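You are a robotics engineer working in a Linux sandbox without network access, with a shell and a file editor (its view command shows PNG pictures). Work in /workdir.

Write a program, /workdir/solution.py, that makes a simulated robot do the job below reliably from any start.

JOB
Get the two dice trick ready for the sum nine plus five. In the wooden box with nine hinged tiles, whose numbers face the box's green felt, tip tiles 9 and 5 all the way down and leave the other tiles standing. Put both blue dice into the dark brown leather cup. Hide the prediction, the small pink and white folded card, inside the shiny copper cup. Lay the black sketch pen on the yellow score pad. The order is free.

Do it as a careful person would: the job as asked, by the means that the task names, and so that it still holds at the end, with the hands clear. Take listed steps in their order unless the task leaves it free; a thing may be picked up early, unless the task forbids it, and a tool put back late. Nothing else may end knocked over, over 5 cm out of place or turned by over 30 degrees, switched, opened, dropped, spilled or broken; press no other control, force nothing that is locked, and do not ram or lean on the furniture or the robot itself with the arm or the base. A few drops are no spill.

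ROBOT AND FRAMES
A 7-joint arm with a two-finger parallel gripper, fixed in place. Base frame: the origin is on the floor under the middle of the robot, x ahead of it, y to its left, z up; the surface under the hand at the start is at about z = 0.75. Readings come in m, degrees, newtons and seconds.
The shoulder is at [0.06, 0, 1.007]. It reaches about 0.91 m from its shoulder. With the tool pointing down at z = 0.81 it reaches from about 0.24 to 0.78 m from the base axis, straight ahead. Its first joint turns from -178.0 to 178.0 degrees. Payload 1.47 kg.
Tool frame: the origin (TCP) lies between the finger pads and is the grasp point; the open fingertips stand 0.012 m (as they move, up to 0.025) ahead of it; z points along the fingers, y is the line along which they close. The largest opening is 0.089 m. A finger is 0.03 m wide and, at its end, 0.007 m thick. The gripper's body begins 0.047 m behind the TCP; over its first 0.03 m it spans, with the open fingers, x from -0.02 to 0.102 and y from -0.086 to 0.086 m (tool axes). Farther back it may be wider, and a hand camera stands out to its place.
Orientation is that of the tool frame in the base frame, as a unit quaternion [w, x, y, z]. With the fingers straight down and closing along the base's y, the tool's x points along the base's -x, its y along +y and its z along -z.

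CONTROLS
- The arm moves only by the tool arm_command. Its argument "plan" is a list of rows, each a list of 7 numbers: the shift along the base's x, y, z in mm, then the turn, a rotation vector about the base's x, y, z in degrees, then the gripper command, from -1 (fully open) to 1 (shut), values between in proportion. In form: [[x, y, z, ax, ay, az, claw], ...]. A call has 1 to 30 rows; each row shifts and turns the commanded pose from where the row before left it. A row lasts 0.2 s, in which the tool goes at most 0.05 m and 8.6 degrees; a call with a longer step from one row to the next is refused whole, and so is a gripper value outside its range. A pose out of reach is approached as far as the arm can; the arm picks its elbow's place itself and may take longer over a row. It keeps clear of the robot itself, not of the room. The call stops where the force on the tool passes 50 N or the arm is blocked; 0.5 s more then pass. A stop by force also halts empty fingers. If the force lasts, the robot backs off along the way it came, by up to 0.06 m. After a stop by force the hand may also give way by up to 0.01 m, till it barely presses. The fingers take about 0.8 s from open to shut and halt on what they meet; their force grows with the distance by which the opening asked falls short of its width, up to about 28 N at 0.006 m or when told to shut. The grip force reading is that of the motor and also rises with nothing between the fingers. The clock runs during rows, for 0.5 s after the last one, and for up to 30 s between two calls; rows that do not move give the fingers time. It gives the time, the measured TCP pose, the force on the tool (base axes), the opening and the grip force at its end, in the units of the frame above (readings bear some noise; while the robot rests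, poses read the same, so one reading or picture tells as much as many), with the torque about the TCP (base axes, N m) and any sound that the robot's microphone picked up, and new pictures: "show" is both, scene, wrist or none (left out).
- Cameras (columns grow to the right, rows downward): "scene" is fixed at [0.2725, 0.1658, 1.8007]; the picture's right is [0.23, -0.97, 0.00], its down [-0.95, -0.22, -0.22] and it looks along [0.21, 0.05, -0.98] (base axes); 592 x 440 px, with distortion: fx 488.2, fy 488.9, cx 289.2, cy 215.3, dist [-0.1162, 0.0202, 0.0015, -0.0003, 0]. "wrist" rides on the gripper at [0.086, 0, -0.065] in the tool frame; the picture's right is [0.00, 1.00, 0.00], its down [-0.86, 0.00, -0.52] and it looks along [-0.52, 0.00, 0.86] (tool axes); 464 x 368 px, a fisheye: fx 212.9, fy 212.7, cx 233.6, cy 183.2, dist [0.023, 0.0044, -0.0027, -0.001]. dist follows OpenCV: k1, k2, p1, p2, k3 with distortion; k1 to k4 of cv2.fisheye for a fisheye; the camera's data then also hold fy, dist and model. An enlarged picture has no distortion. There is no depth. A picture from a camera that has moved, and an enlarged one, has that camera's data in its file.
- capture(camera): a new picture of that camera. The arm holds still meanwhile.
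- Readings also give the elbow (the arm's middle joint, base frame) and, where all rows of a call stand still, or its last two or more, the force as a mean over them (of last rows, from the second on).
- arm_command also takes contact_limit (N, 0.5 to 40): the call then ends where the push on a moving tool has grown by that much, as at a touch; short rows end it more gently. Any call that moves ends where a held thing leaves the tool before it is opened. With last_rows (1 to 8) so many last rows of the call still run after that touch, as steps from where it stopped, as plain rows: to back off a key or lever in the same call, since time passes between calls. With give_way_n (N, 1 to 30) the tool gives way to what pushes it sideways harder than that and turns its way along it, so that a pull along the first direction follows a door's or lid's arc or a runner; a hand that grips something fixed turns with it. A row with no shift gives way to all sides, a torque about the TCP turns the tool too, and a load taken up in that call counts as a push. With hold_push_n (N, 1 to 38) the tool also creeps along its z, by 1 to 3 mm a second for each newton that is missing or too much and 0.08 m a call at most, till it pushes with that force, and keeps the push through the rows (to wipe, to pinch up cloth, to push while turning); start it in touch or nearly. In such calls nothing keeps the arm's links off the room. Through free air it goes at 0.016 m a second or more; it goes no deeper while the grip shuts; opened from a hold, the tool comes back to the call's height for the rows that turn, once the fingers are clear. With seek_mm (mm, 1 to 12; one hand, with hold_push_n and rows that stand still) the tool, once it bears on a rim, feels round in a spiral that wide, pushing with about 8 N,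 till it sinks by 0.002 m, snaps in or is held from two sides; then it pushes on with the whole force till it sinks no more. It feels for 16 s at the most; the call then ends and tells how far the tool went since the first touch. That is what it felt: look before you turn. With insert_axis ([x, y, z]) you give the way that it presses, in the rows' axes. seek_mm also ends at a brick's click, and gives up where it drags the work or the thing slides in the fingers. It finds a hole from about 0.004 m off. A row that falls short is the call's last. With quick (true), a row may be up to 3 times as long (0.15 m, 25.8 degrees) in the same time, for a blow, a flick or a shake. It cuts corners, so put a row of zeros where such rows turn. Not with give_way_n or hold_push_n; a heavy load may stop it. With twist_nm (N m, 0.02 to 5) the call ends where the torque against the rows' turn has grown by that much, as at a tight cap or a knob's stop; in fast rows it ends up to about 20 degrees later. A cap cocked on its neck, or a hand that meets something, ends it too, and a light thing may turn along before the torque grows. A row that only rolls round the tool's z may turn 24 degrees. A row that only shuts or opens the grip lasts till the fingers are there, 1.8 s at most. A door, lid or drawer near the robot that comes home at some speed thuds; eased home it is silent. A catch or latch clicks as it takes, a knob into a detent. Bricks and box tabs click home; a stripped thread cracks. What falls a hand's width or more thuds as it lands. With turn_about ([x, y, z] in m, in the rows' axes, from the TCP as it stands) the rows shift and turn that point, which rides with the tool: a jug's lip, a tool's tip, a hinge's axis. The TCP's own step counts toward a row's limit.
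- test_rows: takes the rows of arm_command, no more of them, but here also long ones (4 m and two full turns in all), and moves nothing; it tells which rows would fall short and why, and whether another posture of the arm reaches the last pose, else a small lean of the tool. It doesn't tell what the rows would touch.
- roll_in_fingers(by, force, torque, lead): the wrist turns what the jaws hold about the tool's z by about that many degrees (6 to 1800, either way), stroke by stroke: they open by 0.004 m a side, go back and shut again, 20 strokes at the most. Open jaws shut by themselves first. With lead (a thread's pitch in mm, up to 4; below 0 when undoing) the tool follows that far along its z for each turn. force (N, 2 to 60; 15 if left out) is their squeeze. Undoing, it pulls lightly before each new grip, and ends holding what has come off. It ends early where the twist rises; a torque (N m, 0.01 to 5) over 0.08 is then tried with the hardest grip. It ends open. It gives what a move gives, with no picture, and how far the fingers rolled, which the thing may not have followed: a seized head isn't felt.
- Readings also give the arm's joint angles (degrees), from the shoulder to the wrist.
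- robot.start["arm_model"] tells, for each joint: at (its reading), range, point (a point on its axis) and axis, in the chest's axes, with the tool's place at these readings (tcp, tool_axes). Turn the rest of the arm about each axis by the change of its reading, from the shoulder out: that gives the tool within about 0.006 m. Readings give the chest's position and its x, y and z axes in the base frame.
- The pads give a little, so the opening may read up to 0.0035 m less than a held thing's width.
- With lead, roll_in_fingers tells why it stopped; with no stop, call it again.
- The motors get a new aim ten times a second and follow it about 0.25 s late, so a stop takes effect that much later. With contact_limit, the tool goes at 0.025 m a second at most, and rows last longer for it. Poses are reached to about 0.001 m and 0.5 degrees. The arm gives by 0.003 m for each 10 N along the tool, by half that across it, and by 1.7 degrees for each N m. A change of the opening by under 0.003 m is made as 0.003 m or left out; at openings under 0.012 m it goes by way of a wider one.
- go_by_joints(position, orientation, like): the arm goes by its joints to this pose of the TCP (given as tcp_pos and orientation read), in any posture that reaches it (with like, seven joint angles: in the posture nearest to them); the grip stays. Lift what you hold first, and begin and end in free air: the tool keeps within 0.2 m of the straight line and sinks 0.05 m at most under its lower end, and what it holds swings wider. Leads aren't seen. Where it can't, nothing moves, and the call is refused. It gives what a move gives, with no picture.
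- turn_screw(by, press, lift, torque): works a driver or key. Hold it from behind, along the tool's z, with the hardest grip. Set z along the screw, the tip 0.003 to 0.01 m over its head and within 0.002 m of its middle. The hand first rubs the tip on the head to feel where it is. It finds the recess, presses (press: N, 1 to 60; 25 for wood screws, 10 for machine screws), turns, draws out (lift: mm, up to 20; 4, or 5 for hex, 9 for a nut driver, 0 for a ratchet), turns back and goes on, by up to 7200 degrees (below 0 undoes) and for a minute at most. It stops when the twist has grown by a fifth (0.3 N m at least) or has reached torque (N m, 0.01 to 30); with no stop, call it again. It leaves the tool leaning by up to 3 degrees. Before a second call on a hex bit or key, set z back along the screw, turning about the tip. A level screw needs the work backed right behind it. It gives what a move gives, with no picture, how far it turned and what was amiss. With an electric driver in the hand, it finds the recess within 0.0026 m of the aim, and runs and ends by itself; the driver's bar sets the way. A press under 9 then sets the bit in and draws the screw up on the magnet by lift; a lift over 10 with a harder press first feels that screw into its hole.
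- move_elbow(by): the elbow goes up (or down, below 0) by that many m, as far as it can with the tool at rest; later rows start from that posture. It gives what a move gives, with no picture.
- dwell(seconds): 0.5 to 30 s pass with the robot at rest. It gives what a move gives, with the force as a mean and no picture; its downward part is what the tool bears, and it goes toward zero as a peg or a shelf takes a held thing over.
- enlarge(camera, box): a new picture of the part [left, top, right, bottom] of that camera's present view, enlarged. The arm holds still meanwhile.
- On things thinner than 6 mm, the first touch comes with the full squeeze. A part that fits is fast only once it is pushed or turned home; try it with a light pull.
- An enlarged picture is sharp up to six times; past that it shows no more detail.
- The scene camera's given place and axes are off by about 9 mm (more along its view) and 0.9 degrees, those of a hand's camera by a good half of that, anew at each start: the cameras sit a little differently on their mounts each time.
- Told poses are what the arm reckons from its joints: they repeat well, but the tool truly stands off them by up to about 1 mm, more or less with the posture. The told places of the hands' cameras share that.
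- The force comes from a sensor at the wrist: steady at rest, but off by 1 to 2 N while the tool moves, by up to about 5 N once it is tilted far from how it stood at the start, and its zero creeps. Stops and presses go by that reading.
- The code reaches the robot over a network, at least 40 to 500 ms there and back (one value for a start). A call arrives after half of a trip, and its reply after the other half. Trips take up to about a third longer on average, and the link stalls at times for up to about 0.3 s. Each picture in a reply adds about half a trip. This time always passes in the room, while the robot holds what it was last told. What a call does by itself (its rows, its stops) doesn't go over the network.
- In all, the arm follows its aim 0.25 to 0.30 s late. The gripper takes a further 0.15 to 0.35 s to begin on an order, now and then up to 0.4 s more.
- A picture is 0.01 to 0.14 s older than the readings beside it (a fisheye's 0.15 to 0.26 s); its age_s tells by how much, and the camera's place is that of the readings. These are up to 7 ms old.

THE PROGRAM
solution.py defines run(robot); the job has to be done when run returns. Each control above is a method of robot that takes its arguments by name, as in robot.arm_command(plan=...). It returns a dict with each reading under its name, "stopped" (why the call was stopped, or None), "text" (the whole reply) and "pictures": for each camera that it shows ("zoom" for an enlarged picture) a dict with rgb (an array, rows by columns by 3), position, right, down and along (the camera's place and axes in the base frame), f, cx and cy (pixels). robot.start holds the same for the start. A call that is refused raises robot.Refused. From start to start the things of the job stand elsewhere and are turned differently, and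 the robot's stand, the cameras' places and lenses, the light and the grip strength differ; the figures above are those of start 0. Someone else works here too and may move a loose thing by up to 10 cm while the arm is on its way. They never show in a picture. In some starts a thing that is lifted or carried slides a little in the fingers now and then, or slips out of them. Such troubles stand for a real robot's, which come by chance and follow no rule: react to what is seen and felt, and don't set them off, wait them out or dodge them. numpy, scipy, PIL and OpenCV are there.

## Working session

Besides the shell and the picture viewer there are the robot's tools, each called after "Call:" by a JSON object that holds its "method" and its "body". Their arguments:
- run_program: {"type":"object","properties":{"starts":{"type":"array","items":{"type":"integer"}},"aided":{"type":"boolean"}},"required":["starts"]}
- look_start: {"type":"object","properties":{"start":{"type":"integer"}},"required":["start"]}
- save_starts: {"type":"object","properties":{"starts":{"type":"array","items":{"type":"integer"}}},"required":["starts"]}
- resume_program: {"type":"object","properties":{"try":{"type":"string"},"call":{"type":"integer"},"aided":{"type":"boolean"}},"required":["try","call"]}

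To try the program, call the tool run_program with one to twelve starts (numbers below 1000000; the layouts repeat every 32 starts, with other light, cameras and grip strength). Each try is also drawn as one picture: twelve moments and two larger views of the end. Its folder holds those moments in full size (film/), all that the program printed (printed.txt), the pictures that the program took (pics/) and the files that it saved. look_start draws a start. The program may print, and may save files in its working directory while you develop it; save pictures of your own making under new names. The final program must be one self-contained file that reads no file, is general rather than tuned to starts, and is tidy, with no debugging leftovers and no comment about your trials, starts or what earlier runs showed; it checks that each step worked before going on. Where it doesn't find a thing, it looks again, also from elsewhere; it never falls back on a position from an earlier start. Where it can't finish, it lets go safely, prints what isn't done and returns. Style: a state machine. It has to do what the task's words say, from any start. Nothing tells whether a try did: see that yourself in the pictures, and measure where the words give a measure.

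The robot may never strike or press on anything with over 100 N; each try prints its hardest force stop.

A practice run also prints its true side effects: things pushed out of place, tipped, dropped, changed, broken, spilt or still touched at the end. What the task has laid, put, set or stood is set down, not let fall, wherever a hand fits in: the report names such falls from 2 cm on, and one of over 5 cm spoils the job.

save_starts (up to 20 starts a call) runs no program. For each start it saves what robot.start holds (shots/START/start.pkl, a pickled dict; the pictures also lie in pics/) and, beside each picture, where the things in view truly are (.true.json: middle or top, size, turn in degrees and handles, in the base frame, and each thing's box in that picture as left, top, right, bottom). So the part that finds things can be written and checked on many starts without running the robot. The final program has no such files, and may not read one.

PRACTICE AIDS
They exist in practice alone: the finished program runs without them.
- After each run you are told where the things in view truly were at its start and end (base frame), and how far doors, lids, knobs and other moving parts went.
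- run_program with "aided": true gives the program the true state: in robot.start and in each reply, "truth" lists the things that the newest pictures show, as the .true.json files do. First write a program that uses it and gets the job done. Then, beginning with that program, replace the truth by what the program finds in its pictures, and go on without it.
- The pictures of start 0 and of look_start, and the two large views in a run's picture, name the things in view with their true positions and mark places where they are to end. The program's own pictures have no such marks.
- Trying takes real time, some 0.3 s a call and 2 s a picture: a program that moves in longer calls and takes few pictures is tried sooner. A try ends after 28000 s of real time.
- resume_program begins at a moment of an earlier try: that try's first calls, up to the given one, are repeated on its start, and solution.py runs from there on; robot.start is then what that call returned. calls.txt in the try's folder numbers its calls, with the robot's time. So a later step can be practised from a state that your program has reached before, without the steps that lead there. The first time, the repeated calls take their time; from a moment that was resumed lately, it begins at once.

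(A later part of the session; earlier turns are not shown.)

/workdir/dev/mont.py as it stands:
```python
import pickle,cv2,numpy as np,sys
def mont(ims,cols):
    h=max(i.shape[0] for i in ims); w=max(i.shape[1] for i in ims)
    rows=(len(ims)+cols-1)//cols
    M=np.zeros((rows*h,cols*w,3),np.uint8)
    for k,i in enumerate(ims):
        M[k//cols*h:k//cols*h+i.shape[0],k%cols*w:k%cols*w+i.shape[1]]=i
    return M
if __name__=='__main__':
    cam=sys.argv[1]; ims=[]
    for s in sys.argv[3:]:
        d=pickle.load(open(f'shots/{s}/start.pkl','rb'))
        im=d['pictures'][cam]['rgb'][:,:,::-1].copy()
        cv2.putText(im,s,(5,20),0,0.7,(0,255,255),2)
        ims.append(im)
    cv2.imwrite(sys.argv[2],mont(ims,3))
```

```bash
cd /workdir; cat dev/stress.py; cat dev/ed.py; cat dev/off.py; ls runs | tail -5
```

```text
from off import *
from multiprocessing import Pool
import re
cv2.setNumThreads(1)
def relit(v,gain,cast):
    p=dict(v.picture); x=v.rgb.astype(np.float32)+np.random.RandomState(0).uniform(-.5,.5,v.rgb.shape)
    p['rgb']=np.clip(x*gain*np.array(cast),0,255).round().astype(np.uint8)
    w=View(p,v.tool,np.zeros(6),v.tcp,v.opening); w.axes,w.position=v.axes,v.position; return w
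def level(v):
    c=v.colours; m=(c.table>0.8)&v.free; return np.median(v.rgb[...,1][m])
def job(a):
    run,(target,cast)=a; V=load(run); tb=np.load(run+'/table.npy'); out=[]
    gain=target/level(V[0]) if target else 1
    W={}
    def w(i):
        if i not in W: W[i]=relit(V[i],gain,cast)
        return W[i]
    sv=[w(i) for i in range(7)]
    table=table_outline(Plan(sv,SWEEP_CENTRE,0.7,0.0,0.004)); plan=Plan(sv,SWEEP_CENTRE,0.7,0.008); plan0=Plan(V[:7],SWEEP_CENTRE,0.7,0.008)
    for n,k in KINDS.items():
        ref=k.spot(plan0,tb)[:2 if n=='die' else 1]; got=k.spot(plan,table)
        for r in ref:
            d=[apart(g.foot,r.foot)<0.015 and (n not in('pad','box','pen') or abs(wrap(g.yaw-r.yaw))<15) for g in got]
            if not any(d): out.append(f'spot {n} MISSING')
            elif d.index(True)>=len(ref): out.append(f'spot {n} rank{d.index(True)}')
    T=open(run+'/dev.txt').read().split('\n'); seen=Counter()
    for i,v in enumerate(V):
        if not v.fit: continue
        n,s,foot,yaw,lie,gf,gy,gl,idx=v.fit; k=KINDS[n]; conf=v.tag.startswith('conf'); least=k.least_score*(0.7 if conf else 1)
        if s<least and not (n=='die' and '219' in run): continue
        line=[j for j,l in enumerate(T) if l.startswith(f'  #{i} ')][0]; nxt=T[line+1]
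        seen[n,conf]+=1; pose=Pose(foot,yaw,lie)
        if seen[n,conf]<=3:
            s2,p=k.fit([w(j) for j in idx],Pose(gf,gy,gl),table)
            if s2<least or (s>least and apart(p.foot,foot)>0.003): out.append(f"#{i} {'conf' if conf else 'fit'} {n} {s2:.2f} d{1000*apart(p.foot,foot):.0f}")
        if 'inside unred' in nxt:
            a0=int(nxt.split()[2]); a=1e6*contents(w(i),pose,0.022 if n=='leather cup' else 0.04)
            if (n=='leather cup' and (a<0.4*324)) or (n=='copper cup' and (a>15)!=(a0>15)): out.append(f'#{i} contents {n} {a:.0f}/{a0}')
        elif n in CUP_HEIGHT and not conf and seen[n,conf]==1:
            a=1e6*contents(w(i),pose,0.022 if n=='leather cup' else 0.04)
            if a>15: out.append(f'#{i} empty {n} {a:.0f}')
        if nxt.startswith('  tiles') and tiles_down(w(i),pose)!=eval(nxt[8:]): out.append(f'#{i} tiles')
        if n=='pad' and not conf:
            want=any('confirm pad' in l for l in T[:line])
            if pen_on_pad(w(i),pose)!=want: out.append(f'#{i} pen_on_pad want {want}')
    return run[-3:],target,cast,out
if __name__=='__main__':
    runs=[glob.glob(f'/workdir/runs/02*_start{s}')[0] for s in sys.argv[1].split(',')]
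    conds=eval(sys.argv[2])
    with Pool(min(8,os.cpu_count())) as P:
        for r in P.imap(job,[(r,c) for c in conds for r in runs]):
            if r[3]: print(*r)
def sub(f,a,b):
    f='/workdir/'+f; s=open(f).read(); assert a in s,(f,a); open(f,'w').write(s.replace(a,b))
def between(f,a,b,new):
    f='/workdir/'+f; s=open(f).read(); i=s.index(a); j=s.index(b,i); open(f,'w').write(s[:i]+new+s[j:])
import pickle,glob,sys,time,os
import numpy as np
for f in ('a_base','b_view','b2_sight','c_arm','d_plan','e_job'):
    exec(compile(open(f'/workdir/src/{f}.py').read(),f,'exec'),globals())
sys.path.insert(0,'/workdir/dev')
from mont import mont
RUNS=sorted(glob.glob('/workdir/runs/007_*')+glob.glob('/workdir/runs/008_*'))
def load(run,calib=True):
    L=pickle.load(open(run+'/log.pkl','rb'))
    m=np.load(run+'/mount.npy') if calib and os.path.exists(run+'/mount.npy') else None
    V=[]
    for e in L:
        v=View(e['picture'],e['tool'],(m if m is not None else e['mount']) if e['tcp'] is not None else np.zeros(6),e['tcp'],e['opening']); v.tag=e['tag']; v.truth=e['truth']; v.by=e['by']; v.fit=e.get('fit'); V.append(v)
    return V
def truths(V):
    T={}; dice=[]
    for v in V:
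        for t in v.truth or []:
            if t['name'] in('blue die',):
                if all(apart(t['centre'],d['centre'])>0.01 for d in dice): dice.append(t)
            else: T[t['name']]=t
    T['dice']=dice; return T
def save(ims,cols,w=None,out='/workdir/tmp/a.png'):
    o=[]
    for im in ims:
        im=np.asarray(im)
        if im.dtype==bool: im=im*255
        im=np.clip(im,0,255).astype(np.uint8)
        if im.ndim==2: im=np.dstack([im]*3)
        if w: im=cv2.resize(im,None,fx=w/im.shape[1],fy=w/im.shape[1],interpolation=cv2.INTER_AREA)
        o.append(im[:,:,::-1])
    cv2.imwrite(out,mont(o,cols))
022_start204
022_start213
022_start217
022_start219
022_start221
```

```bash
cd /workdir; cat src/a_base.py src/b_view.py src/c_arm.py
```

```text
"""Set up the two dice trick for nine plus five.

A state machine surveys the table with the wrist camera, calibrates that camera on the
table's grain, and then works through the dice, the card, the pen and the tiles. Each
thing is measured again just before it is touched, and each result is checked by sight.
Lengths are in metres and angles in degrees, in the robot's base frame.
"""
import itertools
from collections import Counter
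from collections.abc import Callable
from dataclasses import dataclass, replace
from enum import Enum, auto
from functools import cache, cached_property, partial

import cv2
import numpy as np
from scipy.optimize import least_squares
from scipy.spatial import ConvexHull
from scipy.spatial.transform import Rotation

TABLE = 0.75
UP = np.array([0.0, 0.0, 1.0])

# The robot.
SHOULDER = np.array([0.06, 0.0, 1.007])
WRIST_BEHIND, WRIST_ASIDE = 0.247, 0.076
ARM_SPAN = (0.215, 0.638)
FULL_OPENING = 0.089
CAMERA_IN_TOOL = np.array([0.086, 0.0, -0.065])
TRAVEL_HEIGHT = TABLE + 0.15
HOVER, RELEASE = 0.07, 0.009
TOUCH = 4.0

# The things. Heights count from the table; the box's x points from the tiles to the felt.
DIE_EDGE = 0.018
PEN_HALF, PEN_RADIUS, PEN_CAP = 0.070, 0.0045, 0.035
PAD_HALF, PAD_HEIGHT, PAD_BINDING = (0.074, 0.0525), 0.008, 0.022
CARD_HALF, CARD_FOLDS = (0.022, 0.0145), (62.0, 52.0, 72.0)
CUP_RADIUS, CUP_MOUTH = 0.0385, 0.036
CUP_HEIGHT = {"leather cup": 0.088, "copper cup": 0.081}
CUP_TAPER = {"leather cup": 0.06, "copper cup": 0.16}
BOX_HALF, BOX_HEIGHT = (0.105, 0.145), 0.036
FELT_X, FELT_SIDE, FELT_HEIGHT = (-0.0555, 0.097), 0.137, 0.007
TILE_PITCH, TILE_LENGTH, TILE_HINGE = 0.0295, 0.046, np.array([-0.060, 0.0, 0.019])
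TILE_UP, TILE_DOWN, TILE_STROKE = -20.0, 98.0, 0.042
WANTED_TILES = (9, 5)
LOOSE = ("die", "card", "pen")
TALL = 0.03


# ---------------------------------------------------------------- geometry

def wrap(angle, period=360.0):
    return (angle + period / 2) % period - period / 2


def heading(angle):
    return np.array([np.cos(np.radians(angle)), np.sin(np.radians(angle)), 0.0])


def angle_of(vector):
    return float(np.degrees(np.arctan2(vector[1], vector[0])))


def bearing(point):
    return angle_of(np.asarray(point)[:2] - SHOULDER[:2])


def turn(axis, angle):
    return Rotation.from_rotvec(np.radians(angle) * np.asarray(axis, float)).as_matrix()


def at_height(point, z):
    return np.array([point[0], point[1], z])


def apart(a, b):
    return float(np.hypot(a[0] - b[0], a[1] - b[1]))


def corners(xs, ys, zs):
    return np.array(list(itertools.product(xs, ys, zs)), float)


def tool_axes(yaw, lean=0.0, toward=None):
    """Fingers down with the camera on the side `yaw`, then swung out toward a heading."""
    upright = np.column_stack([heading(yaw), heading(yaw - 90), -UP])
    return turn(heading((yaw if toward is None else toward) - 90), lean) @ upright


def wrist_roll(position, axes):
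    """About the angle that the last joint needs for this pose."""
    return wrap(bearing(position) - angle_of(axes[:, 1]) - 90)


def reachable(position, axes):
    along = axes[:, 2]
    flange = position - WRIST_BEHIND * along - SHOULDER
    aside = flange - (flange @ along) * along
    span = np.linalg.norm(flange - WRIST_ASIDE * aside / np.linalg.norm(aside))
    return ARM_SPAN[0] < span < ARM_SPAN[1] and abs(wrist_roll(position, axes)) < 140


def fingertip(opening):
    """How far the fingertips stand ahead of the TCP; the fingers swing on a linkage."""
    return np.sqrt(0.055 ** 2 - (opening / 2 - 0.009) ** 2) - 0.030


def hand_blocks(opening):
    """One half of the hand as blocks ((x0, x1), (y0, y1), (z0, z1)) in the tool frame."""
    tip, pad, finger = fingertip(opening), opening / 2, (-0.015, 0.015)
    return [(finger, (pad, pad + 0.007), (tip - 0.014, tip)),
            (finger, (pad, pad + 0.013), (tip - 0.042, tip - 0.014)),
            (finger, (pad, pad + 0.021), (tip - 0.050, tip - 0.042)),
            (finger, (pad, pad + 0.034), (tip - 0.065, tip - 0.050)),
            (finger, (0.0, 0.06 + 0.3 * opening), (-0.09, -0.040)),
            ((-0.025, 0.025), (0.0, 0.06), (-0.077, -0.047)),
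            ((-0.04, 0.04), (0.0, 0.06), (-0.13, -0.077)),
            ((0.07, 0.103), (0.0, 0.017), (-0.09, -0.047)),
            ((0.04, 0.09), (0.0, 0.008), (-0.13, -0.09))]


@cache
def hand_points(opening):
    """Points on the hand's surface, in the tool frame."""
    points = []
    for block in hand_blocks(opening):
        step = 0.005 if block[2][1] > -0.04 else 0.011
        grid = corners(*(np.linspace(a, b, int(np.ceil((b - a) / step)) + 1) for a, b in block))
        low, high = np.transpose(block)
        points.append(grid[(np.isclose(grid, low) | np.isclose(grid, high)).any(axis=1)])
    half = np.vstack(points)
    return np.vstack([half, half * [1, -1, 1]])


@dataclass(eq=False)
class Pose:
    """Where a thing stands: the middle of its foot, its heading, and the side it lies on."""
    foot: np.ndarray
    yaw: float = 0.0
    lie: int = 0

    def nudged(self, step):
        return replace(self, foot=self.place([step[0], step[1], 0.0]), yaw=self.yaw + step[2])

    def place(self, local):
        return np.asarray(local, float) @ turn(UP, self.yaw).T + self.foot

    def local(self, points):
        return (np.asarray(points, float) - self.foot) @ turn(UP, self.yaw)


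@dataclass
class Solid:
    """An upright block with rounded corners that the hand has to keep clear of."""
    pose: Pose
    half: tuple
    height: float
    radius: float = 0.0

    def clearance(self, points):
        local = self.pose.local(points)
        over = np.abs(local[:, :2]) - self.half
        beside = np.hypot(*np.maximum(over, 0).T) + np.minimum(over.max(axis=1), 0) - self.radius
        return float(np.maximum(beside, local[:, 2] - self.height).min())


# ---------------------------------------------------------------- pictures

class View:
    """A picture with the geometry of its camera. `mount` corrects a hand camera's told pose."""

    def __init__(self, picture, tool=np.eye(3), mount=np.zeros(6), tcp=None, opening=None):
        self.picture, self.tool, self.tcp, self.opening = picture, tool, tcp, opening
        self.rgb = np.ascontiguousarray(picture["rgb"])
        self.focal = np.array([picture["f"], picture.get("fy", picture["f"])], float)
        self.centre = np.array([picture["cx"], picture["cy"]], float) - 0.5
        self.fisheye = picture.get("model") == "fisheye"
        self.dist = np.array(picture.get("dist", np.zeros(5)), float)
        self.remount(mount)

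    def remount(self, mount):
        told = np.column_stack([self.picture[name] for name in ("right", "down", "along")])
        self.axes = Rotation.from_rotvec(self.tool @ mount[3:]).as_matrix() @ told
        self.position = np.asarray(self.picture["position"]) + self.tool @ mount[:3]

    def project(self, points):
        x, y, z = np.moveaxis((np.asarray(points) - self.position) @ self.axes, -1, 0)
        if self.fisheye:
            off = np.hypot(x, y) + 1e-12
            theta = np.minimum(np.arctan2(off, z), 1.4)
            scale = theta * np.polyval([*self.dist[::-1], 1], theta ** 2) / off
            u, v = x * scale, y * scale
        else:
            k1, k2, p1, p2, k3 = self.dist
            x, y = x / np.maximum(z, 1e-3), y / np.maximum(z, 1e-3)
            r2 = np.minimum(x * x + y * y, 1.5)
            scale = 1 + r2 * (k1 + r2 * (k2 + r2 * k3))
            u = x * scale + 2 * p1 * x * y + p2 * (r2 + 2 * x * x)
            v = y * scale + 2 * p2 * x * y + p1 * (r2 + 2 * y * y)
        return np.stack([u, v], axis=-1) * self.focal + self.centre

    def on_plane(self, pixels, z):
        """Where the rays through these pixels meet the level plane at height z."""
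        flat = ((np.asarray(pixels, float) - self.centre) / self.focal).reshape(-1, 1, 2)
        if self.fisheye:
            flat = cv2.fisheye.undistortPoints(flat, np.eye(3), self.dist)
        else:
            flat = cv2.undistortPoints(flat, np.eye(3), self.dist)
        rays = np.column_stack([flat.reshape(-1, 2), np.ones(len(flat))]) @ self.axes.T
        points = self.position + rays * ((z - self.position[2]) / np.minimum(rays[:, 2:], -1e-3))
        return points.reshape(np.shape(pixels)[:-1] + (3,))

    def outline(self, shapes):
        """A mask of convex bodies, each given by its corners."""
        mask = np.zeros(self.rgb.shape[:2], np.uint8)
        for points in shapes:
            pixels = np.clip(self.project(points), -2000, 2000)
            cv2.fillConvexPoly(mask, cv2.convexHull(np.round(16 * pixels).astype(np.int32)), 1, shift=4)
        return mask

    @cached_property
    def colours(self):
        return Colours(self.rgb)

    @cached_property
    def free(self):
        """The pixels that show the room, and neither the hand nor the fisheye's black border."""
        mask = np.ones(self.rgb.shape[:2], bool)
        if self.tcp is not None:
            blocks = [corners(*(np.linspace(a - 0.004, b + 0.004, 4) for a, b in block))
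                      for block in hand_blocks(self.opening)[:7]]
            mask &= self.outline([(block * [1, side, 1]) @ self.tool.T + self.tcp
                                  for block in blocks for side in (1, -1)]) == 0
        if self.fisheye:
            rows, columns = np.indices(mask.shape)
            mask &= np.hypot(columns - self.centre[0], rows - self.centre[1]) < 1.05 * self.focal[0]
        return mask

    def sample(self, image, points):
        """The values of a picture-sized array at a two-dimensional array of points."""
        pixels = self.project(points).astype(np.float32)
        return cv2.remap(image.astype(np.float32), pixels[..., 0], pixels[..., 1], cv2.INTER_LINEAR)

    def shows(self, points):
        return self.sample(self.free, np.reshape(points, (1, -1, 3)))[0] > 0.99


def level_grid(centre, half, step, z):
    """A square of points at height z; rows run along x and columns along y."""
    ticks = np.arange(-half, half + step / 2, step)
    x, y = np.meshgrid(centre[0] + ticks, centre[1] + ticks, indexing="ij")
    return np.dstack([x, y, np.full(x.shape, z)])


def blur(image, sigma):
    return cv2.GaussianBlur(image.astype(np.float32), (0, 0), sigma)


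def shrink(mask, radius):
    kernel = cv2.getStructuringElement(cv2.MORPH_ELLIPSE, (2 * radius + 1,) * 2)
    return cv2.erode(mask.astype(np.uint8), kernel) > 0


def grow(mask, radius):
    return ~shrink(~mask, radius)


# ---------------------------------------------------------------- calibration

def table_grain(view, grid):
    """The table top's mottling seen from straight above, and where it is plain table."""
    flat = view.sample(blur(view.rgb, 0.8), grid) + 4
    red, green, blue = np.moveaxis(flat, 2, 0)
    steep = np.linalg.norm(grid - view.position, axis=2) < 1.8 * (view.position[2] - TABLE)
    plain = (view.sample(view.free, grid) > 0.99) & steep & (red > 1.12 * green)
    plain = shrink(plain & (green - blue < 0.3 * (red - blue) + 3), 3)
    weight = plain.astype(np.float32)
    tone = np.log(red / (green + blue)) * weight
    grain = blur(tone, 1.2) / (blur(weight, 1.2) + 1e-3) - blur(tone, 8) / (blur(weight, 8) + 1e-3)
    return grain * weight, plain


def grain_matches(first, second, grid, reach, size=15):
    """Pairs of grid points at which two flattened pictures show the same patch of table."""
    (grain_a, plain_a), (grain_b, plain_b) = first, second
    both = cv2.blur((plain_a & plain_b).astype(np.float32), (2 * size + 1,) * 2) > 0.97
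    step, edge, pairs = grid[1, 0, 0] - grid[0, 0, 0], size + reach, []
    for i, j in itertools.product(range(edge, len(grid) - edge, 10), repeat=2):
        if not both[i, j]:
            continue
        score = cv2.matchTemplate(grain_b[i - edge:i + edge + 1, j - edge:j + edge + 1],
                                  grain_a[i - size:i + size + 1, j - size:j + size + 1], cv2.TM_CCOEFF_NORMED)
        r, c = np.unravel_index(score.argmax(), score.shape)
        if score[r, c] > 0.6 and 0 < min(r, c) and max(r, c) < 2 * reach:
            across_peak = score[r - 1:r + 2, c], score[r, c - 1:c + 2]
            fine = [(a - b) / (2 * (a + b - 2 * m) - 1e-9) for a, m, b in across_peak]
            pairs.append((grid[i, j], grid[i, j] + step * np.array([r - reach + fine[0], c - reach + fine[1], 0])))
    return np.array(pairs)


def calibrate(views, centre):
    """The hand camera's shift and turn on its mount that make all views of the table agree."""
    grid = level_grid(centre, 0.5, 0.002, TABLE)
    spread = np.array([0.005] * 3 + [0.01] * 3)
    mount = np.zeros(6)
    for reach in (14, 4):
        grains = [table_grain(view, grid) for view in views]
        links = []
        for a, b in itertools.combinations(range(len(views)), 2):
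            pairs = grain_matches(grains[a], grains[b], grid, reach)
            if len(pairs):
                pairs = pairs[::1 + len(pairs) // 60]
                links.append((views[a], views[a].project(pairs[:, 0]), views[b], views[b].project(pairs[:, 1])))

        def misfit(scaled):
            for view in views:
                view.remount(scaled * spread)
            gaps = [(a.on_plane(pa, TABLE) - b.on_plane(pb, TABLE))[:, :2].ravel() for a, pa, b, pb in links]
            return np.concatenate([*gaps, 0.001 * scaled]) / 0.001

        fit = least_squares(misfit, mount / spread, loss="soft_l1")
        mount = fit.x * spread
        for view in views:
            view.remount(mount)
    return mount



# ---------------------------------------------------------------- the arm

class Setback(Exception):
    """A step did not work out; the state machine looks again and retries."""


@dataclass
class Aim:
    """A pose of the hand, its opening, and the corners of what it holds there, in the tool frame."""
    position: np.ndarray
    axes: np.ndarray
    opening: float = FULL_OPENING
    load: np.ndarray | None = None

    @property
    def hover(self):
        return self.position + HOVER * UP

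    def hand(self):
        return hand_points(self.opening) @ self.axes.T + self.position


class Arm:
    """Moves, grips and takes pictures."""

    def __init__(self, robot):
        self.robot = robot
        self.mount = np.zeros(6)
        self.claw = -1.0
        self.note(robot.start)

    def note(self, reply):
        w, x, y, z = reply["orientation"]
        self.position = np.array(reply["tcp_pos"], float)
        self.axes = Rotation.from_quat([x, y, z, w]).as_matrix()
        self.opening = reply["opening"]
        return reply

    def unfold(self, aim):
        """Go through free air to a pose, in the elbow-up posture."""
        x, y, z, w = Rotation.from_matrix(aim.axes).as_quat().tolist()
        like = [bearing(aim.position), 0.0, 0.0, 90.0, 0.0, 80.0, wrist_roll(aim.position, aim.axes)]
        self.note(self.robot.go_by_joints(position=aim.position.tolist(), orientation=[w, x, y, z], like=like))

    def rows_to(self, position, axes, step):
        """Rows along a straight line; the hand turns the way round that its last joint allows."""
        def yaw_and_lean(at, frame):
            yaw = bearing(at) - wrist_roll(at, frame)
            return yaw, Rotation.from_matrix(frame @ tool_axes(yaw).T).as_rotvec()

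        yaw0, lean0 = yaw_and_lean(self.position, self.axes)
        yaw1, lean1 = yaw_and_lean(position, axes)
        swing = np.hypot(yaw1 - yaw0, np.degrees(np.linalg.norm(lean1 - lean0)))
        count = max(1, int(np.ceil(max(np.linalg.norm(position - self.position) / step, swing / 7.0))))
        shift = 1000 * (position - self.position) / count
        frames = [Rotation.from_rotvec(lean0 + s * (lean1 - lean0)).as_matrix() @ tool_axes(yaw0 + s * (yaw1 - yaw0))
                  for s in np.linspace(0, 1, count + 1)]
        return [[*shift, *Rotation.from_matrix(b @ a.T).as_rotvec(degrees=True), self.claw]
                for a, b in zip(frames, frames[1:])]

    def command(self, rows, **options):
        """Run rows; gives the reason if the robot stopped early."""
        for first in range(0, len(rows), 30):
            plan = np.array(rows[first:first + 30], float).tolist()
            stopped = self.note(self.robot.arm_command(plan=plan, **options))["stopped"]
            if stopped:
                return stopped
        return None

    def still(self):
        return [[0, 0, 0, 0, 0, 0, self.claw]]

    def move(self, position, axes, step=0.04, **options):
        stopped = self.command(self.rows_to(position, axes, step) + self.still(), **options)
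        if stopped:
            raise Setback(stopped)
        if np.linalg.norm(self.position - position) > 0.008:
            raise Setback("the arm fell short of its aim")

    def creep(self, position, axes):
        """Move slowly where nothing should be in the way."""
        self.move(position, axes, 0.02, contact_limit=TOUCH)

    def feel(self, position, axes, force):
        """Inch toward a pose; tells whether something was met on the way."""
        return bool(self.command(self.rows_to(position, axes, 0.001), contact_limit=force))

    def touch_down(self, aim):
        """Lower the hand until it meets something, at most a little below the aim."""
        self.creep(aim.position + 0.006 * UP, aim.axes)
        if not self.feel(aim.position - 0.006 * UP, aim.axes, TOUCH / 2):
            raise Setback("nothing was felt under the hand")

    def rise(self):
        """Go straight up to the travel height."""
        if self.position[2] < TRAVEL_HEIGHT - 0.005:
            self.move(at_height(self.position, TRAVEL_HEIGHT), self.axes, 0.025)

    def travel(self, position, axes):
        """Go to a pose, or to the travel height above it."""
        self.rise()
        self.move(at_height(position, max(position[2], TRAVEL_HEIGHT)), axes)

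    def set_opening(self, opening):
        self.claw = float(np.clip(1 - 2 * opening / FULL_OPENING, -1, 1))
        self.command(self.still())

    def look(self):
        reply = self.robot.capture(camera="wrist")
        return View(reply["pictures"]["wrist"], self.axes, self.mount, self.position, self.opening)

    def zoom(self, view, point, radius):
        """An enlarged picture of a ball round a point; `view` itself if the ball fills it."""
        height, width = view.rgb.shape[:2]
        half = max(32.0, view.focal[0] * radius / np.linalg.norm(point - view.position))
        if half > 0.3 * height:
            return view
        column, row = np.clip(view.project(point), half, [width - half, height - half])
        box = [int(edge) for edge in (column - half, row - half, column + half, row + half)]
        reply = self.robot.enlarge(camera="wrist", box=box)
        return View(reply["pictures"]["zoom"], self.axes, self.mount, self.position, self.opening)
```

```bash
cd /workdir; cat src/d_plan.py src/e_job.py
```

```text
# ---------------------------------------------------------------- planning
# A planner lists options as (cost, aim); a cost of 1 is about as bad as a degree of lean.

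def cheapest(options, extra=lambda aim: 0.0):
    """The option in reach with the lowest sum of its own cost and the extra one; (inf, None) if none."""
    best, choice = np.inf, None
    for cost, aim in sorted(options, key=lambda option: option[0]):
        if cost >= best:
            break
        top = at_height(aim.position, max(aim.position[2], TRAVEL_HEIGHT))
        if reachable(aim.position, aim.axes) and reachable(top, aim.axes):
            cost += extra(aim)
            if cost < best:
                best, choice = cost, aim
    return best, choice


def choose(options, extra=lambda aim: 0.0):
    aim = cheapest(options, extra)[1]
    if aim is None:
        raise Setback("that place is out of reach")
    return aim


def crowding(solids, aim):
    """A cost that grows as the hand comes within 12 mm of other things."""
    hand = aim.hand()
    return sum(np.clip(12 - 1000 * solid.clearance(hand), 0, 18) ** 2 for solid in solids)


def repetition(failed, aim):
    """A cost for each failed aim that is much like this one."""
    return 40 * sum(apart(aim.position, old.position) < 0.02 and np.abs(aim.axes - old.axes).max() < 0.2
                    for old in failed)


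def camera_aim(direction, radius, height, side, lean):
    """The pose that puts the camera at this bearing and distance from the shoulder."""
    axes = tool_axes(direction + side, lean, direction)
    return Aim(at_height(SHOULDER, TABLE + height) + radius * heading(direction) - axes @ CAMERA_IN_TOOL, axes)


def look_options(point, distance, side, slant):
    """Poses from which the camera sees a point, clear of the fingers, at about this slant."""
    out = bearing(point)
    for swing, lean in itertools.product(range(-105, 106, 35), range(0, 55, 5)):
        axes = tool_axes(out + swing, lean, out)
        for ray in range(5, 30, 5):
            sight = axes @ turn([0, 1, 0], -ray)[:, 2]
            position = point - distance * sight - axes @ CAMERA_IN_TOOL
            position = position + sight * max(TRAVEL_HEIGHT - position[2], 0.0) / sight[2]
            cost = abs(np.degrees(np.arccos(min(-sight[2], 1.0))) - slant) + 0.4 * abs(ray - 20) + 0.1 * lean
            yield cost + abs(swing - side), Aim(position, axes)


def obstruction(solids, point, aim):
    """A cost that grows as other things come between a point and the camera."""
    sight = np.linspace(point, aim.position + aim.axes @ CAMERA_IN_TOOL, 20)
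    return sum(4 * max(25 - 1000 * solid.clearance(sight[2:]), 0) for solid in solids)


def pinch(body, middle, floor, yaw, pitch, opening):
    """The aim that has the ends of the pads at a body's middle and the lowest tip at height `floor`."""
    axes = tool_axes(yaw, pitch)
    face = corners(np.linspace(-0.015, 0.015, 13), [0], fingertip(0.018) - np.linspace(0, 0.03, 13)) @ axes.T
    lowest = face[:, 2].min()
    centre = face[face[:, 2] - lowest < body[:, 2].max() - floor].mean(axis=0)
    position = at_height(middle - centre, floor - lowest)
    return Aim(position, axes, opening, (body - position) @ axes)


def turn_cost(aim):
    return 0.05 * abs(wrist_roll(aim.position, aim.axes))


def die_grips(die, cup):
    """A die that is held with some pitch lands on an edge, and so does not stay on top of the other."""
    body = die.place(die_body())
    for quarter, skew, pitch, shift, opening in itertools.product(
            range(4), (0, 15, -15, 30, -30), (0, 15, -15, 30, 45), (0, 0.006, -0.006), (0.038, 0.03)):
        yaw = die.yaw + 90 * quarter + skew
        aim = pinch(body, die.foot + shift * heading(yaw), die.foot[2] + 0.003, yaw, pitch, opening)
        narrow = 3000 * (0.038 - opening) * (1 + abs(skew) / 15)
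        yield 1.5 * abs(skew) + abs(pitch - 15) + 4000 * abs(shift) + narrow + turn_cost(aim), aim


def card_grips(card, cup):
    """The fingers take a half that sticks up by its faces, or else both halves from outside."""
    halves = [card.place(half) for half in card_bodies()[card.lie]]
    body, hinge = np.vstack(halves), halves[0][:2].mean(axis=0)
    along = (halves[0][1] - hinge) / CARD_HALF[0]
    wings = [half[2:].mean(axis=0) - hinge for half in halves]
    low, high = sorted((wing - (wing @ along) * along for wing in wings), key=lambda wing: wing[2])
    top = body[:, 2].max()
    if high[2] > 0.02:
        middle, across, floor, wide = hinge + 0.6 * high, angle_of(low), top - 0.016, 0.042
        held = corners((-0.023, 0.023), (-0.006, 0.028), (0.0,))
        held = np.vstack([held, held * [1, 0.2, 1] + (top - card.foot[2]) * UP])
        body = Pose(at_height(middle, card.foot[2]), across - 90).place(held)
    else:
        middle, across, floor, wide = hinge + 0.35 * (low + high), angle_of(high - low), top - 0.025, 0.054
    for flip, skew, pitch, shift, narrower in itertools.product(
            (90, -90), (0, 15, -15), (0, 15, -15, 30, 45), (0, 0.008, -0.008), (0, 0.01)):
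        yaw = across + flip + skew
        aim = pinch(body, middle + shift * heading(yaw), floor, yaw, pitch, wide - narrower)
        yield 3 * abs(skew) + 2 * abs(pitch) + 4000 * abs(shift) + 2000 * narrower + turn_cost(aim), aim


def pen_grips(pen, pad):
    """The pitch of the grip has to suit the pad too, since the pen is laid down level."""
    body = pen.place([[-PEN_HALF, 0, PEN_RADIUS], [PEN_HALF, 0, PEN_RADIUS]])
    for pitch in (0, 10, -10, 20, 30):
        grips = [(1500 * abs(shift) + 1.5 * abs(pitch),
                  pinch(body, pen.place([shift, 0, 0]), pen.foot[2] + 0.001, pen.yaw + flip, pitch, 0.026))
                 for shift in (0, -0.015, -0.03) for flip in (0, 180)]
        laying = cheapest(pen_drops(grips[0][1], pad))[0]
        yield from ((cost + laying + turn_cost(aim), aim) for cost, aim in grips)


def pen_drops(grip, pad):
    """Level poses of the pen on the pad; for reach, the hand may roll round the pen."""
    middle, yaw = grip.load.mean(axis=0), angle_of(grip.axes[:, 1]) + 90
    for slew, flip in itertools.product(range(-40, 41, 10), (0, 180)):
        aim_yaw = pad.yaw + slew + flip
        level = turn(UP, aim_yaw - yaw) @ grip.axes
        rolls = [(roll, turn(heading(aim_yaw), roll) @ level) for roll in range(-24, 25, 6)]
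        for x, y in itertools.product(np.arange(-0.016, 0.017, 0.004), np.arange(-0.036, 0.037, 0.012)):
            pen = Pose(pad.place([x, y, PAD_HEIGHT + PEN_RADIUS]), aim_yaw)
            ends = pad.local(pen.place([[-PEN_HALF, 0, 0], [PEN_HALF, 0, 0]]))
            along, across = 1000 * (PAD_HALF - np.abs(ends[:, :2]).max(axis=0))
            if along > 1 and across > 6:
                cost = 4 * max(7 - along, 0) + 1.5 * max(26 - across, 0) + 100 * np.hypot(x, y)
                for roll, axes in rolls:
                    aim = Aim(pen.foot - axes @ middle, axes, 0.018)
                    yield cost + 1.5 * abs(roll) + turn_cost(aim), aim


def cup_drops(name, grip, cup):
    """Poses that hold the load as deep in a cup as the fingers can go without touching it."""
    rim, out = cup.foot + CUP_HEIGHT[name] * UP, bearing(cup.foot)
    opening = round(grip.opening + RELEASE, 3)
    hand = hand_points(opening)
    points = np.vstack([hand[hand[:, 2] > -0.06], grip.load])
    middle = (grip.load.min(axis=0) + grip.load.max(axis=0)) / 2

    def squeeze(offsets):
        radial, depth = np.hypot(offsets[:, 0], offsets[:, 1]), -offsets[:, 2]
        room = np.where(depth > 0, CUP_MOUTH - CUP_TAPER[name] * depth - radial, np.hypot(radial - CUP_MOUTH, depth))
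        return 3 * max(6.5 - 1000 * room.min(), 0.0) ** 2

    for lean in range(0, 55, 5):
        axes = tool_axes(out, lean)
        if not reachable(rim - axes @ middle - 0.012 * heading(out), axes):
            continue
        offsets = (points - middle) @ axes.T
        for ahead, aside, depth in itertools.product(
                np.arange(-0.009, 0.005, 0.0015), (0, 0.003, -0.003), np.arange(-0.01, 0.045, 0.005)):
            shift = ahead * heading(out) + aside * axes[:, 1] - depth * UP
            cost = 0.5 * lean + 1000 * (np.hypot(ahead, aside) - depth) + squeeze(offsets + shift)
            yield cost, Aim(rim + shift - axes @ middle, axes, opening)


def detours(start, goal, table):
    """Places well within the table's edge to pass on the way from start to goal."""
    edge = table[:, :2].astype(np.float32)
    for via in patch((-0.3, 0.3), (-0.3, 0.3), step=0.03) + (start + goal) / 2:
        if cv2.pointPolygonTest(edge, via[:2].tolist(), True) > 0.06:
            yield 200 * (apart(start, via) + apart(via, goal)), Aim(via, tool_axes(bearing(via)))


def overflight(solids, start, goal, via):
    """A cost that grows as the way leads over things that a load should not fall on."""
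    way = np.vstack([np.linspace(end, via.position, 30)[3:] for end in (start, goal)])
    return 4 * max([40 - 1000 * solid.clearance(way * [1, 1, 0]) for solid in solids] + [0])


def tile_strokes(box, number):
    """Where a push begins: one finger edgewise behind the tile's top, the other rolled up clear of the row."""
    forward = heading(box.yaw)
    for pitch, side in itertools.product((0, 10, 20), (1, -1)):
        axes = turn(forward, 16 * side) @ tool_axes(box.yaw, pitch)
        edge = box.place(tile_point(number, 0, 0.033 + 0.0002 * pitch) - [0.03, 0, 0])
        aim = Aim(edge - axes @ [0.015, side * (FULL_OPENING / 2 + 0.008), fingertip(FULL_OPENING)], axes)
        if reachable(at_height(aim.position + TILE_STROKE * forward, TRAVEL_HEIGHT), axes):
            yield pitch + 10 * apart(aim.position, box.foot), aim


# ---------------------------------------------------------------- what is on the table

# Camera places of a sweep over the table: bearing, radius, height, side and lean.
WIDE_SWEEP = [(80, 0.60, 0.42, 0, 28), (52, 0.64, 0.42, 0, 30), (22, 0.62, 0.42, 0, 30), (-8, 0.62, 0.42, 0, 30),
              (12, 0.44, 0.30, 80, 0), (40, 0.50, 0.28, 0, 5), (68, 0.44, 0.30, -80, 0)]
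CLOSE_SWEEP = ([(direction, 0.76, 0.33, 0, 32) for direction in range(100, -21, -24)]
               + [(direction, 0.50, 0.30, 0, 15) for direction in range(-10, 96, 21)])
SWEEP_CENTRE = SHOULDER + 0.5 * heading(38)


class Missing(Setback):
    """A thing was not found, in spite of a search."""


class Scene:
    """Keeps, for each kind of thing, the places where it was seen, the likeliest first."""

    def __init__(self, arm):
        self.arm = arm
        self.table = None
        self.leads = {name: [] for name in KINDS}
        self.strays = {name: [] for name in KINDS}
        self.doubted = {}

    def sweep(self, places):
        views = []
        for place in places:
            aim = camera_aim(*place)
            self.arm.travel(aim.position, aim.axes)
            views.append(self.arm.look())
        return views

    def survey(self):
        """Calibrate the camera, and find the table and all that is on it."""
        self.arm.unfold(camera_aim(*WIDE_SWEEP[0]))
        views = self.sweep(WIDE_SWEEP)
        self.arm.mount = calibrate(views, SWEEP_CENTRE)
        self.table = table_outline(Plan(views, SWEEP_CENTRE, 0.7, 0.0, 0.004))
        plan = Plan(views, SWEEP_CENTRE, 0.7, 0.008)
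        for name in KINDS:
            self.leads[name] = self.sightings(name, plan)

    def known(self, name):
        return self.leads[name][:2 if name == "die" else 1]

    def suspected(self, name):
        return self.known(name) + self.strays[name]

    def sightings(self, name, plan):
        """Where a plan shows such a thing, with its foot on the table, the pad or the felt."""
        poses = KINDS[name].spot(plan, self.table)
        if name not in LOOSE:
            return poses
        cups = [cup for other in CUP_HEIGHT for cup in self.suspected(other)]
        return [replace(pose, foot=at_height(pose.foot, TABLE + self.support(pose.foot))) for pose in poses
                if all(apart(pose.foot, cup.foot) > CUP_RADIUS - 0.008 for cup in cups)]

    def lead_below_hand(self, name):
        below = Pose(at_height(self.arm.position, TABLE + self.support(self.arm.position)))
        self.leads[name] = distinct([below] + self.leads[name])

    def support(self, point):
        for name, half, height in (("pad", PAD_HALF, PAD_HEIGHT), ("box", BOX_HALF, FELT_HEIGHT)):
            if any((np.abs(pose.local(point)[:2]) < half).all() for pose in self.known(name)):
                return height
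        return 0.0

    def notice(self, plan, but):
        """Where a picture shows another thing near its place but not at it, note that place as well."""
        for name in KINDS.keys() - {but}:
            reach = KINDS[name].radius
            room = patch((-reach, reach), (-reach, reach), step=0.01)
            in_view = [pose for pose in self.known(name) if plan.covers(pose.place(room))]
            seen = self.sightings(name, plan) if in_view else []
            for old in in_view:
                new = min(seen, key=lambda pose: apart(pose.foot, old.foot), default=old)
                fresh = all(apart(new.foot, pose.foot) > 0.015 for pose in self.suspected(name))
                if fresh and apart(new.foot, old.foot) < 0.13:
                    self.strays[name].append(new)

    def solids(self, around, within=0.15, taller_than=0.0):
        """The other things that stand near a pose."""
        return [solid for name, kind in KINDS.items() for pose in self.suspected(name) if pose is not around
                for solid in kind.solids(pose)
                if solid.height > taller_than and solid.clearance([around.foot]) < within]

    def examine(self, name, lead):
        """Measure a thing from close by: its pose or None, the last picture, and other places to try."""
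        kind, close, seen = KINDS[name], [], []
        tall = self.solids(lead, taller_than=TALL) if name in LOOSE else []
        for side in kind.sides:
            point = lead.foot + kind.height * UP
            aim = cheapest(look_options(point, kind.distance, side, kind.slant), partial(obstruction, tall, point))[1]
            if aim is None:
                return None, None, seen
            self.arm.travel(aim.position, aim.axes)
            view = self.arm.look()
            plan = Plan([view], lead.foot, 0.3, 0.008)
            self.notice(plan, name)
            seen = sorted(self.sightings(name, plan), key=lambda pose: apart(pose.foot, lead.foot))
            if seen and apart(seen[0].foot, lead.foot) < 0.3 * kind.radius + 0.01:
                lead = seen.pop(0)
            close.append(self.arm.zoom(view, lead.foot + kind.height * UP, kind.radius))
        score, pose = kind.fit(close, lead, self.table)
        if score < kind.least_score:
            return None, None, seen
        if apart(pose.foot, lead.foot) > 0.3 * kind.radius + 0.01:
            return None, None, [pose] + seen
        return pose, close[-1], seen

    def locate(self, name):
        """Find a thing where it was last seen, else near there, else anywhere; gives its pose and a close view."""
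        leads = self.leads[name]
        leads += self.strays[name]
        self.strays[name] = []
        for sweep in (None, WIDE_SWEEP, CLOSE_SWEEP):
            if sweep:
                leads[:] = self.sightings(name, Plan(self.sweep(sweep), SWEEP_CENTRE, 0.7, 0.008))
            refuted = []
            while leads and len(refuted) < 4:
                lead = leads.pop(0)
                pose, view, seen = self.examine(name, lead)
                if pose:
                    others = [] if name != "die" else seen + leads
                    leads[:] = distinct([pose] + others)
                    return pose, view
                refuted.append(lead)
                leads[:] = distinct(refuted + seen + leads)[len(distinct(refuted)):]
        raise Missing(f"the {name} is nowhere to be seen")

    def confirm(self, name, pose):
        """Check from where the hand is now that a thing is still where it was measured. The view from
        there can be poor, so a place that was doubted and then measured the same again passes too."""
        kind = KINDS[name]
        view = self.arm.zoom(self.arm.look(), pose.foot + kind.height * UP, kind.radius)
        score, found = kind.fit([view], pose, self.table)
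        points = [[0, 0, 0], [kind.radius / 2 * (name in ("box", "pad", "pen")), 0, 0]]
        shift = np.linalg.norm(found.place(points) - pose.place(points), axis=1).max()
        if score < 0.7 * kind.least_score or shift > kind.tolerance:
            earlier, self.doubted[name] = self.doubted.get(name), pose
            if earlier is None or apart(earlier.foot, pose.foot) > 0.004:
                raise Setback(f"the {name} is not where it was")


# ---------------------------------------------------------------- the state machine

@dataclass(frozen=True)
class Step:
    """A part of the job: where it takes place, and what is carried there, if anything."""
    words: str
    place: str
    thing: str | None = None
    count: int = 0
    grips: Callable | None = None
    drops: Callable | None = None
    widths: tuple = ()          # the opening lies between these while the thing is held


DICE = Step("both blue dice in the leather cup", place="leather cup", thing="die", count=2,
            grips=die_grips, drops=partial(cup_drops, "leather cup"), widths=(0.012, 0.028))
CARD = Step("the card in the copper cup", place="copper cup", thing="card", count=1,
            grips=card_grips, drops=partial(cup_drops, "copper cup"), widths=(0.0004, 0.04))
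PEN = Step("the pen on the score pad", place="pad", thing="pen", count=1,
           grips=pen_grips, drops=pen_drops, widths=(0.004, 0.013))
TILES = Step("tiles 9 and 5 down and the others standing", place="box")
STEPS = (DICE, CARD, PEN, TILES)
MOST_TRIES, MOST_SETBACKS_IN_A_ROW = 12, 6


class State(Enum):
    SURVEY = auto()
    CHOOSE = auto()
    INSPECT = auto()
    PICK = auto()
    DELIVER = auto()
    TIP = auto()
    RECOVER = auto()
    PUT_BACK = auto()
    RETREAT = auto()
    DONE = auto()


class Job:
    """Each state is a method that gives the next state. A step counts as done once it is seen
    to be, and all steps are inspected again after the last thing has been touched."""

    def __init__(self, robot):
        self.arm = Arm(robot)
        self.scene = Scene(self.arm)
        self.troubles = (Setback, robot.Refused)
        self.step = STEPS[0]
        self.done, self.abandoned = set(), set()
        self.tries, self.lifted, self.released = Counter(), Counter(), Counter()
        self.grip = self.place = self.tile = None
        self.failed_grips = []

    def run(self):
        actions = {State.SURVEY: self.survey, State.CHOOSE: self.choose_step, State.INSPECT: self.inspect,
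                   State.PICK: self.pick, State.DELIVER: self.deliver, State.TIP: self.tip,
                   State.RECOVER: self.recover, State.PUT_BACK: self.put_back, State.RETREAT: self.retreat}
        state, setbacks = State.SURVEY, 0
        while state is not State.DONE and setbacks < MOST_SETBACKS_IN_A_ROW:
            try:
                state, setbacks = actions[state](), 0
            except self.troubles as trouble:
                print(f"{state.name.lower()}: {trouble}")
                self.tries[self.step] += MOST_TRIES // 2 if isinstance(trouble, Missing) else 1
                setbacks += 1
                if state not in (State.SURVEY, State.PUT_BACK, State.RETREAT):
                    state = State.RECOVER
        left = [step.words for step in STEPS if step not in self.done]
        print("Not done: " + "; ".join(left) if left else "The trick is ready.")

    # The states.

    def survey(self):
        self.scene.survey()
        return State.CHOOSE

    def choose_step(self):
        first = STEPS.index(self.step)
        for step in STEPS[first:] + STEPS[:first]:
            if step not in self.done | self.abandoned:
                self.step = step
                return State.INSPECT
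        return State.RETREAT

    def inspect(self):
        """Measure the cup, pad or box of this step, and see whether the step is done."""
        self.arm.set_opening(FULL_OPENING)
        self.place, view = self.scene.locate(self.step.place)
        if self.seen_done(view):
            self.done.add(self.step)
            return State.CHOOSE
        if self.tries[self.step] >= MOST_TRIES or (self.step is TILES and self.tile is None):
            self.abandoned.add(self.step)
            return State.CHOOSE
        self.tries[self.step] += 1
        self.done.clear()
        return State.TIP if self.step is TILES else State.PICK

    def pick(self):
        """Measure the thing, take it with a grip that has not failed before, and lift it."""
        name = self.step.thing
        pose, _ = self.scene.locate(name)
        solids = self.scene.solids(pose)
        aim = choose(self.step.grips(pose, self.place),
                     lambda grip: crowding(solids, grip) + repetition(self.failed_grips, grip))
        self.hover(aim, aim.hover, name, pose)
        self.failed_grips.append(aim)
        self.arm.creep(aim.position + 0.004 * UP, aim.axes)
        if self.arm.feel(aim.position, aim.axes, TOUCH):
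            self.arm.move(self.arm.position + 0.001 * UP, aim.axes)
        self.arm.set_opening(0.0)
        self.grip = replace(aim, opening=self.arm.opening)
        if not self.holding():
            self.let_go(aim.opening)
            raise Setback(f"the fingers missed the {name}")
        self.lifted[self.step] += 1
        self.scene.leads[name].remove(pose)
        self.arm.rise()
        self.check_hold()
        self.failed_grips.pop()
        return State.DELIVER

    def deliver(self):
        """Carry the thing to its place and let go of it there."""
        if self.place is None:
            self.place, _ = self.scene.locate(self.step.place)
        name, place = self.step.place, self.place
        aim = choose(self.step.drops(self.grip, place), partial(crowding, self.scene.solids(place)))
        vantage = aim.position + aim.axes[:, 2] * HOVER / aim.axes[2, 2]
        self.skirt(self.scene.solids(place, np.inf, TALL), vantage)
        self.hover(aim, vantage, name, place)
        self.check_hold()
        if self.step is PEN:
            self.arm.touch_down(aim)
            self.scene.confirm(name, place)
            self.scene.lead_below_hand("pen")
        else:
            self.dip(aim, name, place)
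        self.released[self.step] += self.holding()
        self.let_go(aim.opening)
        return State.INSPECT

    def tip(self):
        """Push a tile over its hinge, toward the felt."""
        box = self.place
        aim = choose(tile_strokes(box, self.tile))
        self.hover(aim, aim.hover, "box", box)
        self.arm.creep(aim.position, aim.axes)
        self.scene.confirm("box", box)
        self.arm.creep(aim.position + TILE_STROKE * heading(box.yaw), aim.axes)
        self.arm.rise()
        return State.INSPECT

    def recover(self):
        """After a setback, get clear and go on according to what the hand holds, measuring anew."""
        self.place = None
        self.arm.command(self.arm.still())
        if self.grip is not None and not self.holding():
            self.grip = None
            self.scene.lead_below_hand(self.step.thing)
        self.arm.rise()
        if self.tries[self.step] > MOST_TRIES:
            self.abandoned.add(self.step)
            return State.CHOOSE if self.grip is None else State.PUT_BACK
        return State.CHOOSE if self.grip is None else State.DELIVER

    def put_back(self):
        """Lower the thing where it came from until it touches, and let go."""
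        grip = self.grip
        if grip is not None:
            self.arm.travel(grip.position, grip.axes)
            self.arm.feel(grip.position - 0.004 * UP, grip.axes, TOUCH / 2)
            self.let_go(grip.opening + RELEASE)
        return State.CHOOSE

    def retreat(self):
        aim = camera_aim(*WIDE_SWEEP[1])
        self.arm.travel(aim.position, aim.axes)
        return State.DONE

    # What the states have in common.

    def seen_done(self, view):
        """Judge the step by a close view of its place; of the tiles, note the next one to tip."""
        if self.lifted[self.step] < self.step.count:
            return False
        if self.step is DICE:
            faces = contents(view, self.place, 0.022) / DIE_EDGE ** 2
            return faces > 1.25 or (faces > 0.4 and self.released[DICE] >= 2)
        if self.step is CARD:
            return contents(view, self.place, 0.04) > 1.5e-5
        if self.step is PEN:
            return self.released[PEN] > 0 and pen_on_pad(view, self.place)
        down = tiles_down(view, self.place)
        self.tile = next((number for number in WANTED_TILES if number not in down), None)
        return down == set(WANTED_TILES)

    def holding(self):
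        return self.grip is not None and self.step.widths[0] < self.arm.opening < self.step.widths[1]

    def check_hold(self):
        if not self.holding():
            raise Setback(f"the {self.step.thing} has slipped out")

    def skirt(self, solids, goal):
        """Where the straight way leads over the box or a cup, carry the load round it."""
        start = self.arm.position
        risk = partial(overflight, solids, start, goal)
        via = cheapest(detours(start, goal, self.scene.table), risk)[1]
        if via is not None and risk(via) + 40 < risk(Aim((start + goal) / 2, via.axes)):
            self.arm.travel(via.position, via.axes)

    def hover(self, aim, vantage, name, pose):
        """Go to just above an aim, by way of a place from which to see that the thing there has not been moved."""
        self.arm.travel(vantage, aim.axes)
        if self.grip is None:
            self.arm.set_opening(aim.opening)
        if self.arm.position[2] > vantage[2] + 0.005:
            self.arm.creep(vantage, aim.axes)
        self.scene.confirm(name, pose)
        if apart(vantage, aim.position) > 0.002:
            self.arm.move(aim.hover, aim.axes, 0.02)

    def dip(self, aim, name, cup):
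        """Lower the load into a cup; make sure of the cup just above its rim and just below it."""
        lowest = (np.vstack([self.grip.load, hand_points(aim.opening)]) @ aim.axes[2]).min()
        for over in (0.006, -0.01):
            height = max(TABLE + CUP_HEIGHT[name] + over - lowest, aim.position[2])
            self.arm.creep(at_height(aim.position, height), aim.axes)
            self.scene.confirm(name, cup)
        self.arm.creep(aim.position, aim.axes)

    def let_go(self, opening):
        self.arm.set_opening(opening)
        self.grip = None
        self.arm.rise()


def run(robot):
    Job(robot).run()
```

```bash
cd /workdir; cat dev/expo.py; ls runs | tr '\n' ' '; ls shots | wc -l; nproc
```

```text
from off import *
def stats(rgb):
    c=Colours(rgb); m=(c.table>0.8); m[int(.7*len(m)):]=False; m=shrink(m,3)
    if m.sum()<500: return [0]*7
    med=np.median(rgb[m],axis=0).astype(float); t=np.log(med+4)
    g=rgb[...,1].astype(np.float32); noise=np.median(np.abs(g-blur(g,1.5))[m])/med[1]
    lum=rgb.astype(np.float32).mean(2); gx=np.hypot(cv2.Sobel(blur(lum,.5),5,1,0),cv2.Sobel(blur(lum,.5),5,0,1)); gb=np.hypot(cv2.Sobel(blur(lum,2),5,1,0),cv2.Sobel(blur(lum,2),5,0,1))
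    return [med[1],t[0]-t[1],t[2]-t[1],noise,np.percentile(gx,99.5)/np.percentile(gb,99.5),(rgb[:250].min(2)>250).mean(),np.log(np.percentile(g[m],97)/np.percentile(g[m],3))]
S={}
for d in glob.glob('/workdir/shots/*/start.pkl'):
    s=int(d.split('/')[-2]); S[s]=stats(pickle.load(open(d,'rb'))['pictures']['wrist']['rgb'])
R={}
for r in sorted(glob.glob('/workdir/runs/0[12]*_start*/log.pkl')):
    s=int(r.split('start')[1].split('/')[0]); L=pickle.load(open(r,'rb'))
    if len(L)>7: R[s]=stats(L[0]['picture']['rgb'])
for k,n in enumerate(['green','warm','cool','noise','sharp','clipped','range']):
    for nm,D in (('shots',S),('run',R)):
        o=sorted(D,key=lambda s:D[s][k]); print(n,nm,[(s,round(float(D[s][k]),3)) for s in o[:4]],'med',round(float(D[o[len(o)//2]][k]),3),[(s,round(float(D[s][k]),3)) for s in o[-5:]])
print(np.round(S[219],3))
pickle.dump(S,open('/workdir/tmp/expo.pkl','wb'))
002_start1 004_start6 005_start6 006_start34 006_start37 006_start40 006_start47 007_start47 008_start34 008_start37 008_start40 008_start42 008_start53 008_start54 008_start59 009_start70 010_start70 011_start70 012_start66 013_start69 013_start72 013_start74 013_start79 013_start89 013_start91 014_start89 015_start74 016_start69 017_start100 017_start103 017_start105 017_start107 017_start108 017_start96 017_start97 017_start99 018_start106 018_start109 018_start110 018_start112 018_start113 018_start114 018_start115 018_start116 018_start117 018_start118 019_start119 019_start120 019_start122 019_start124 019_start125 019_start126 019_start127 019_start145 020_start112 021_start130 021_start133 021_start134 021_start136 021_start143 022_start203 022_start204 022_start213 022_start217 022_start219 022_start221 152
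2
```

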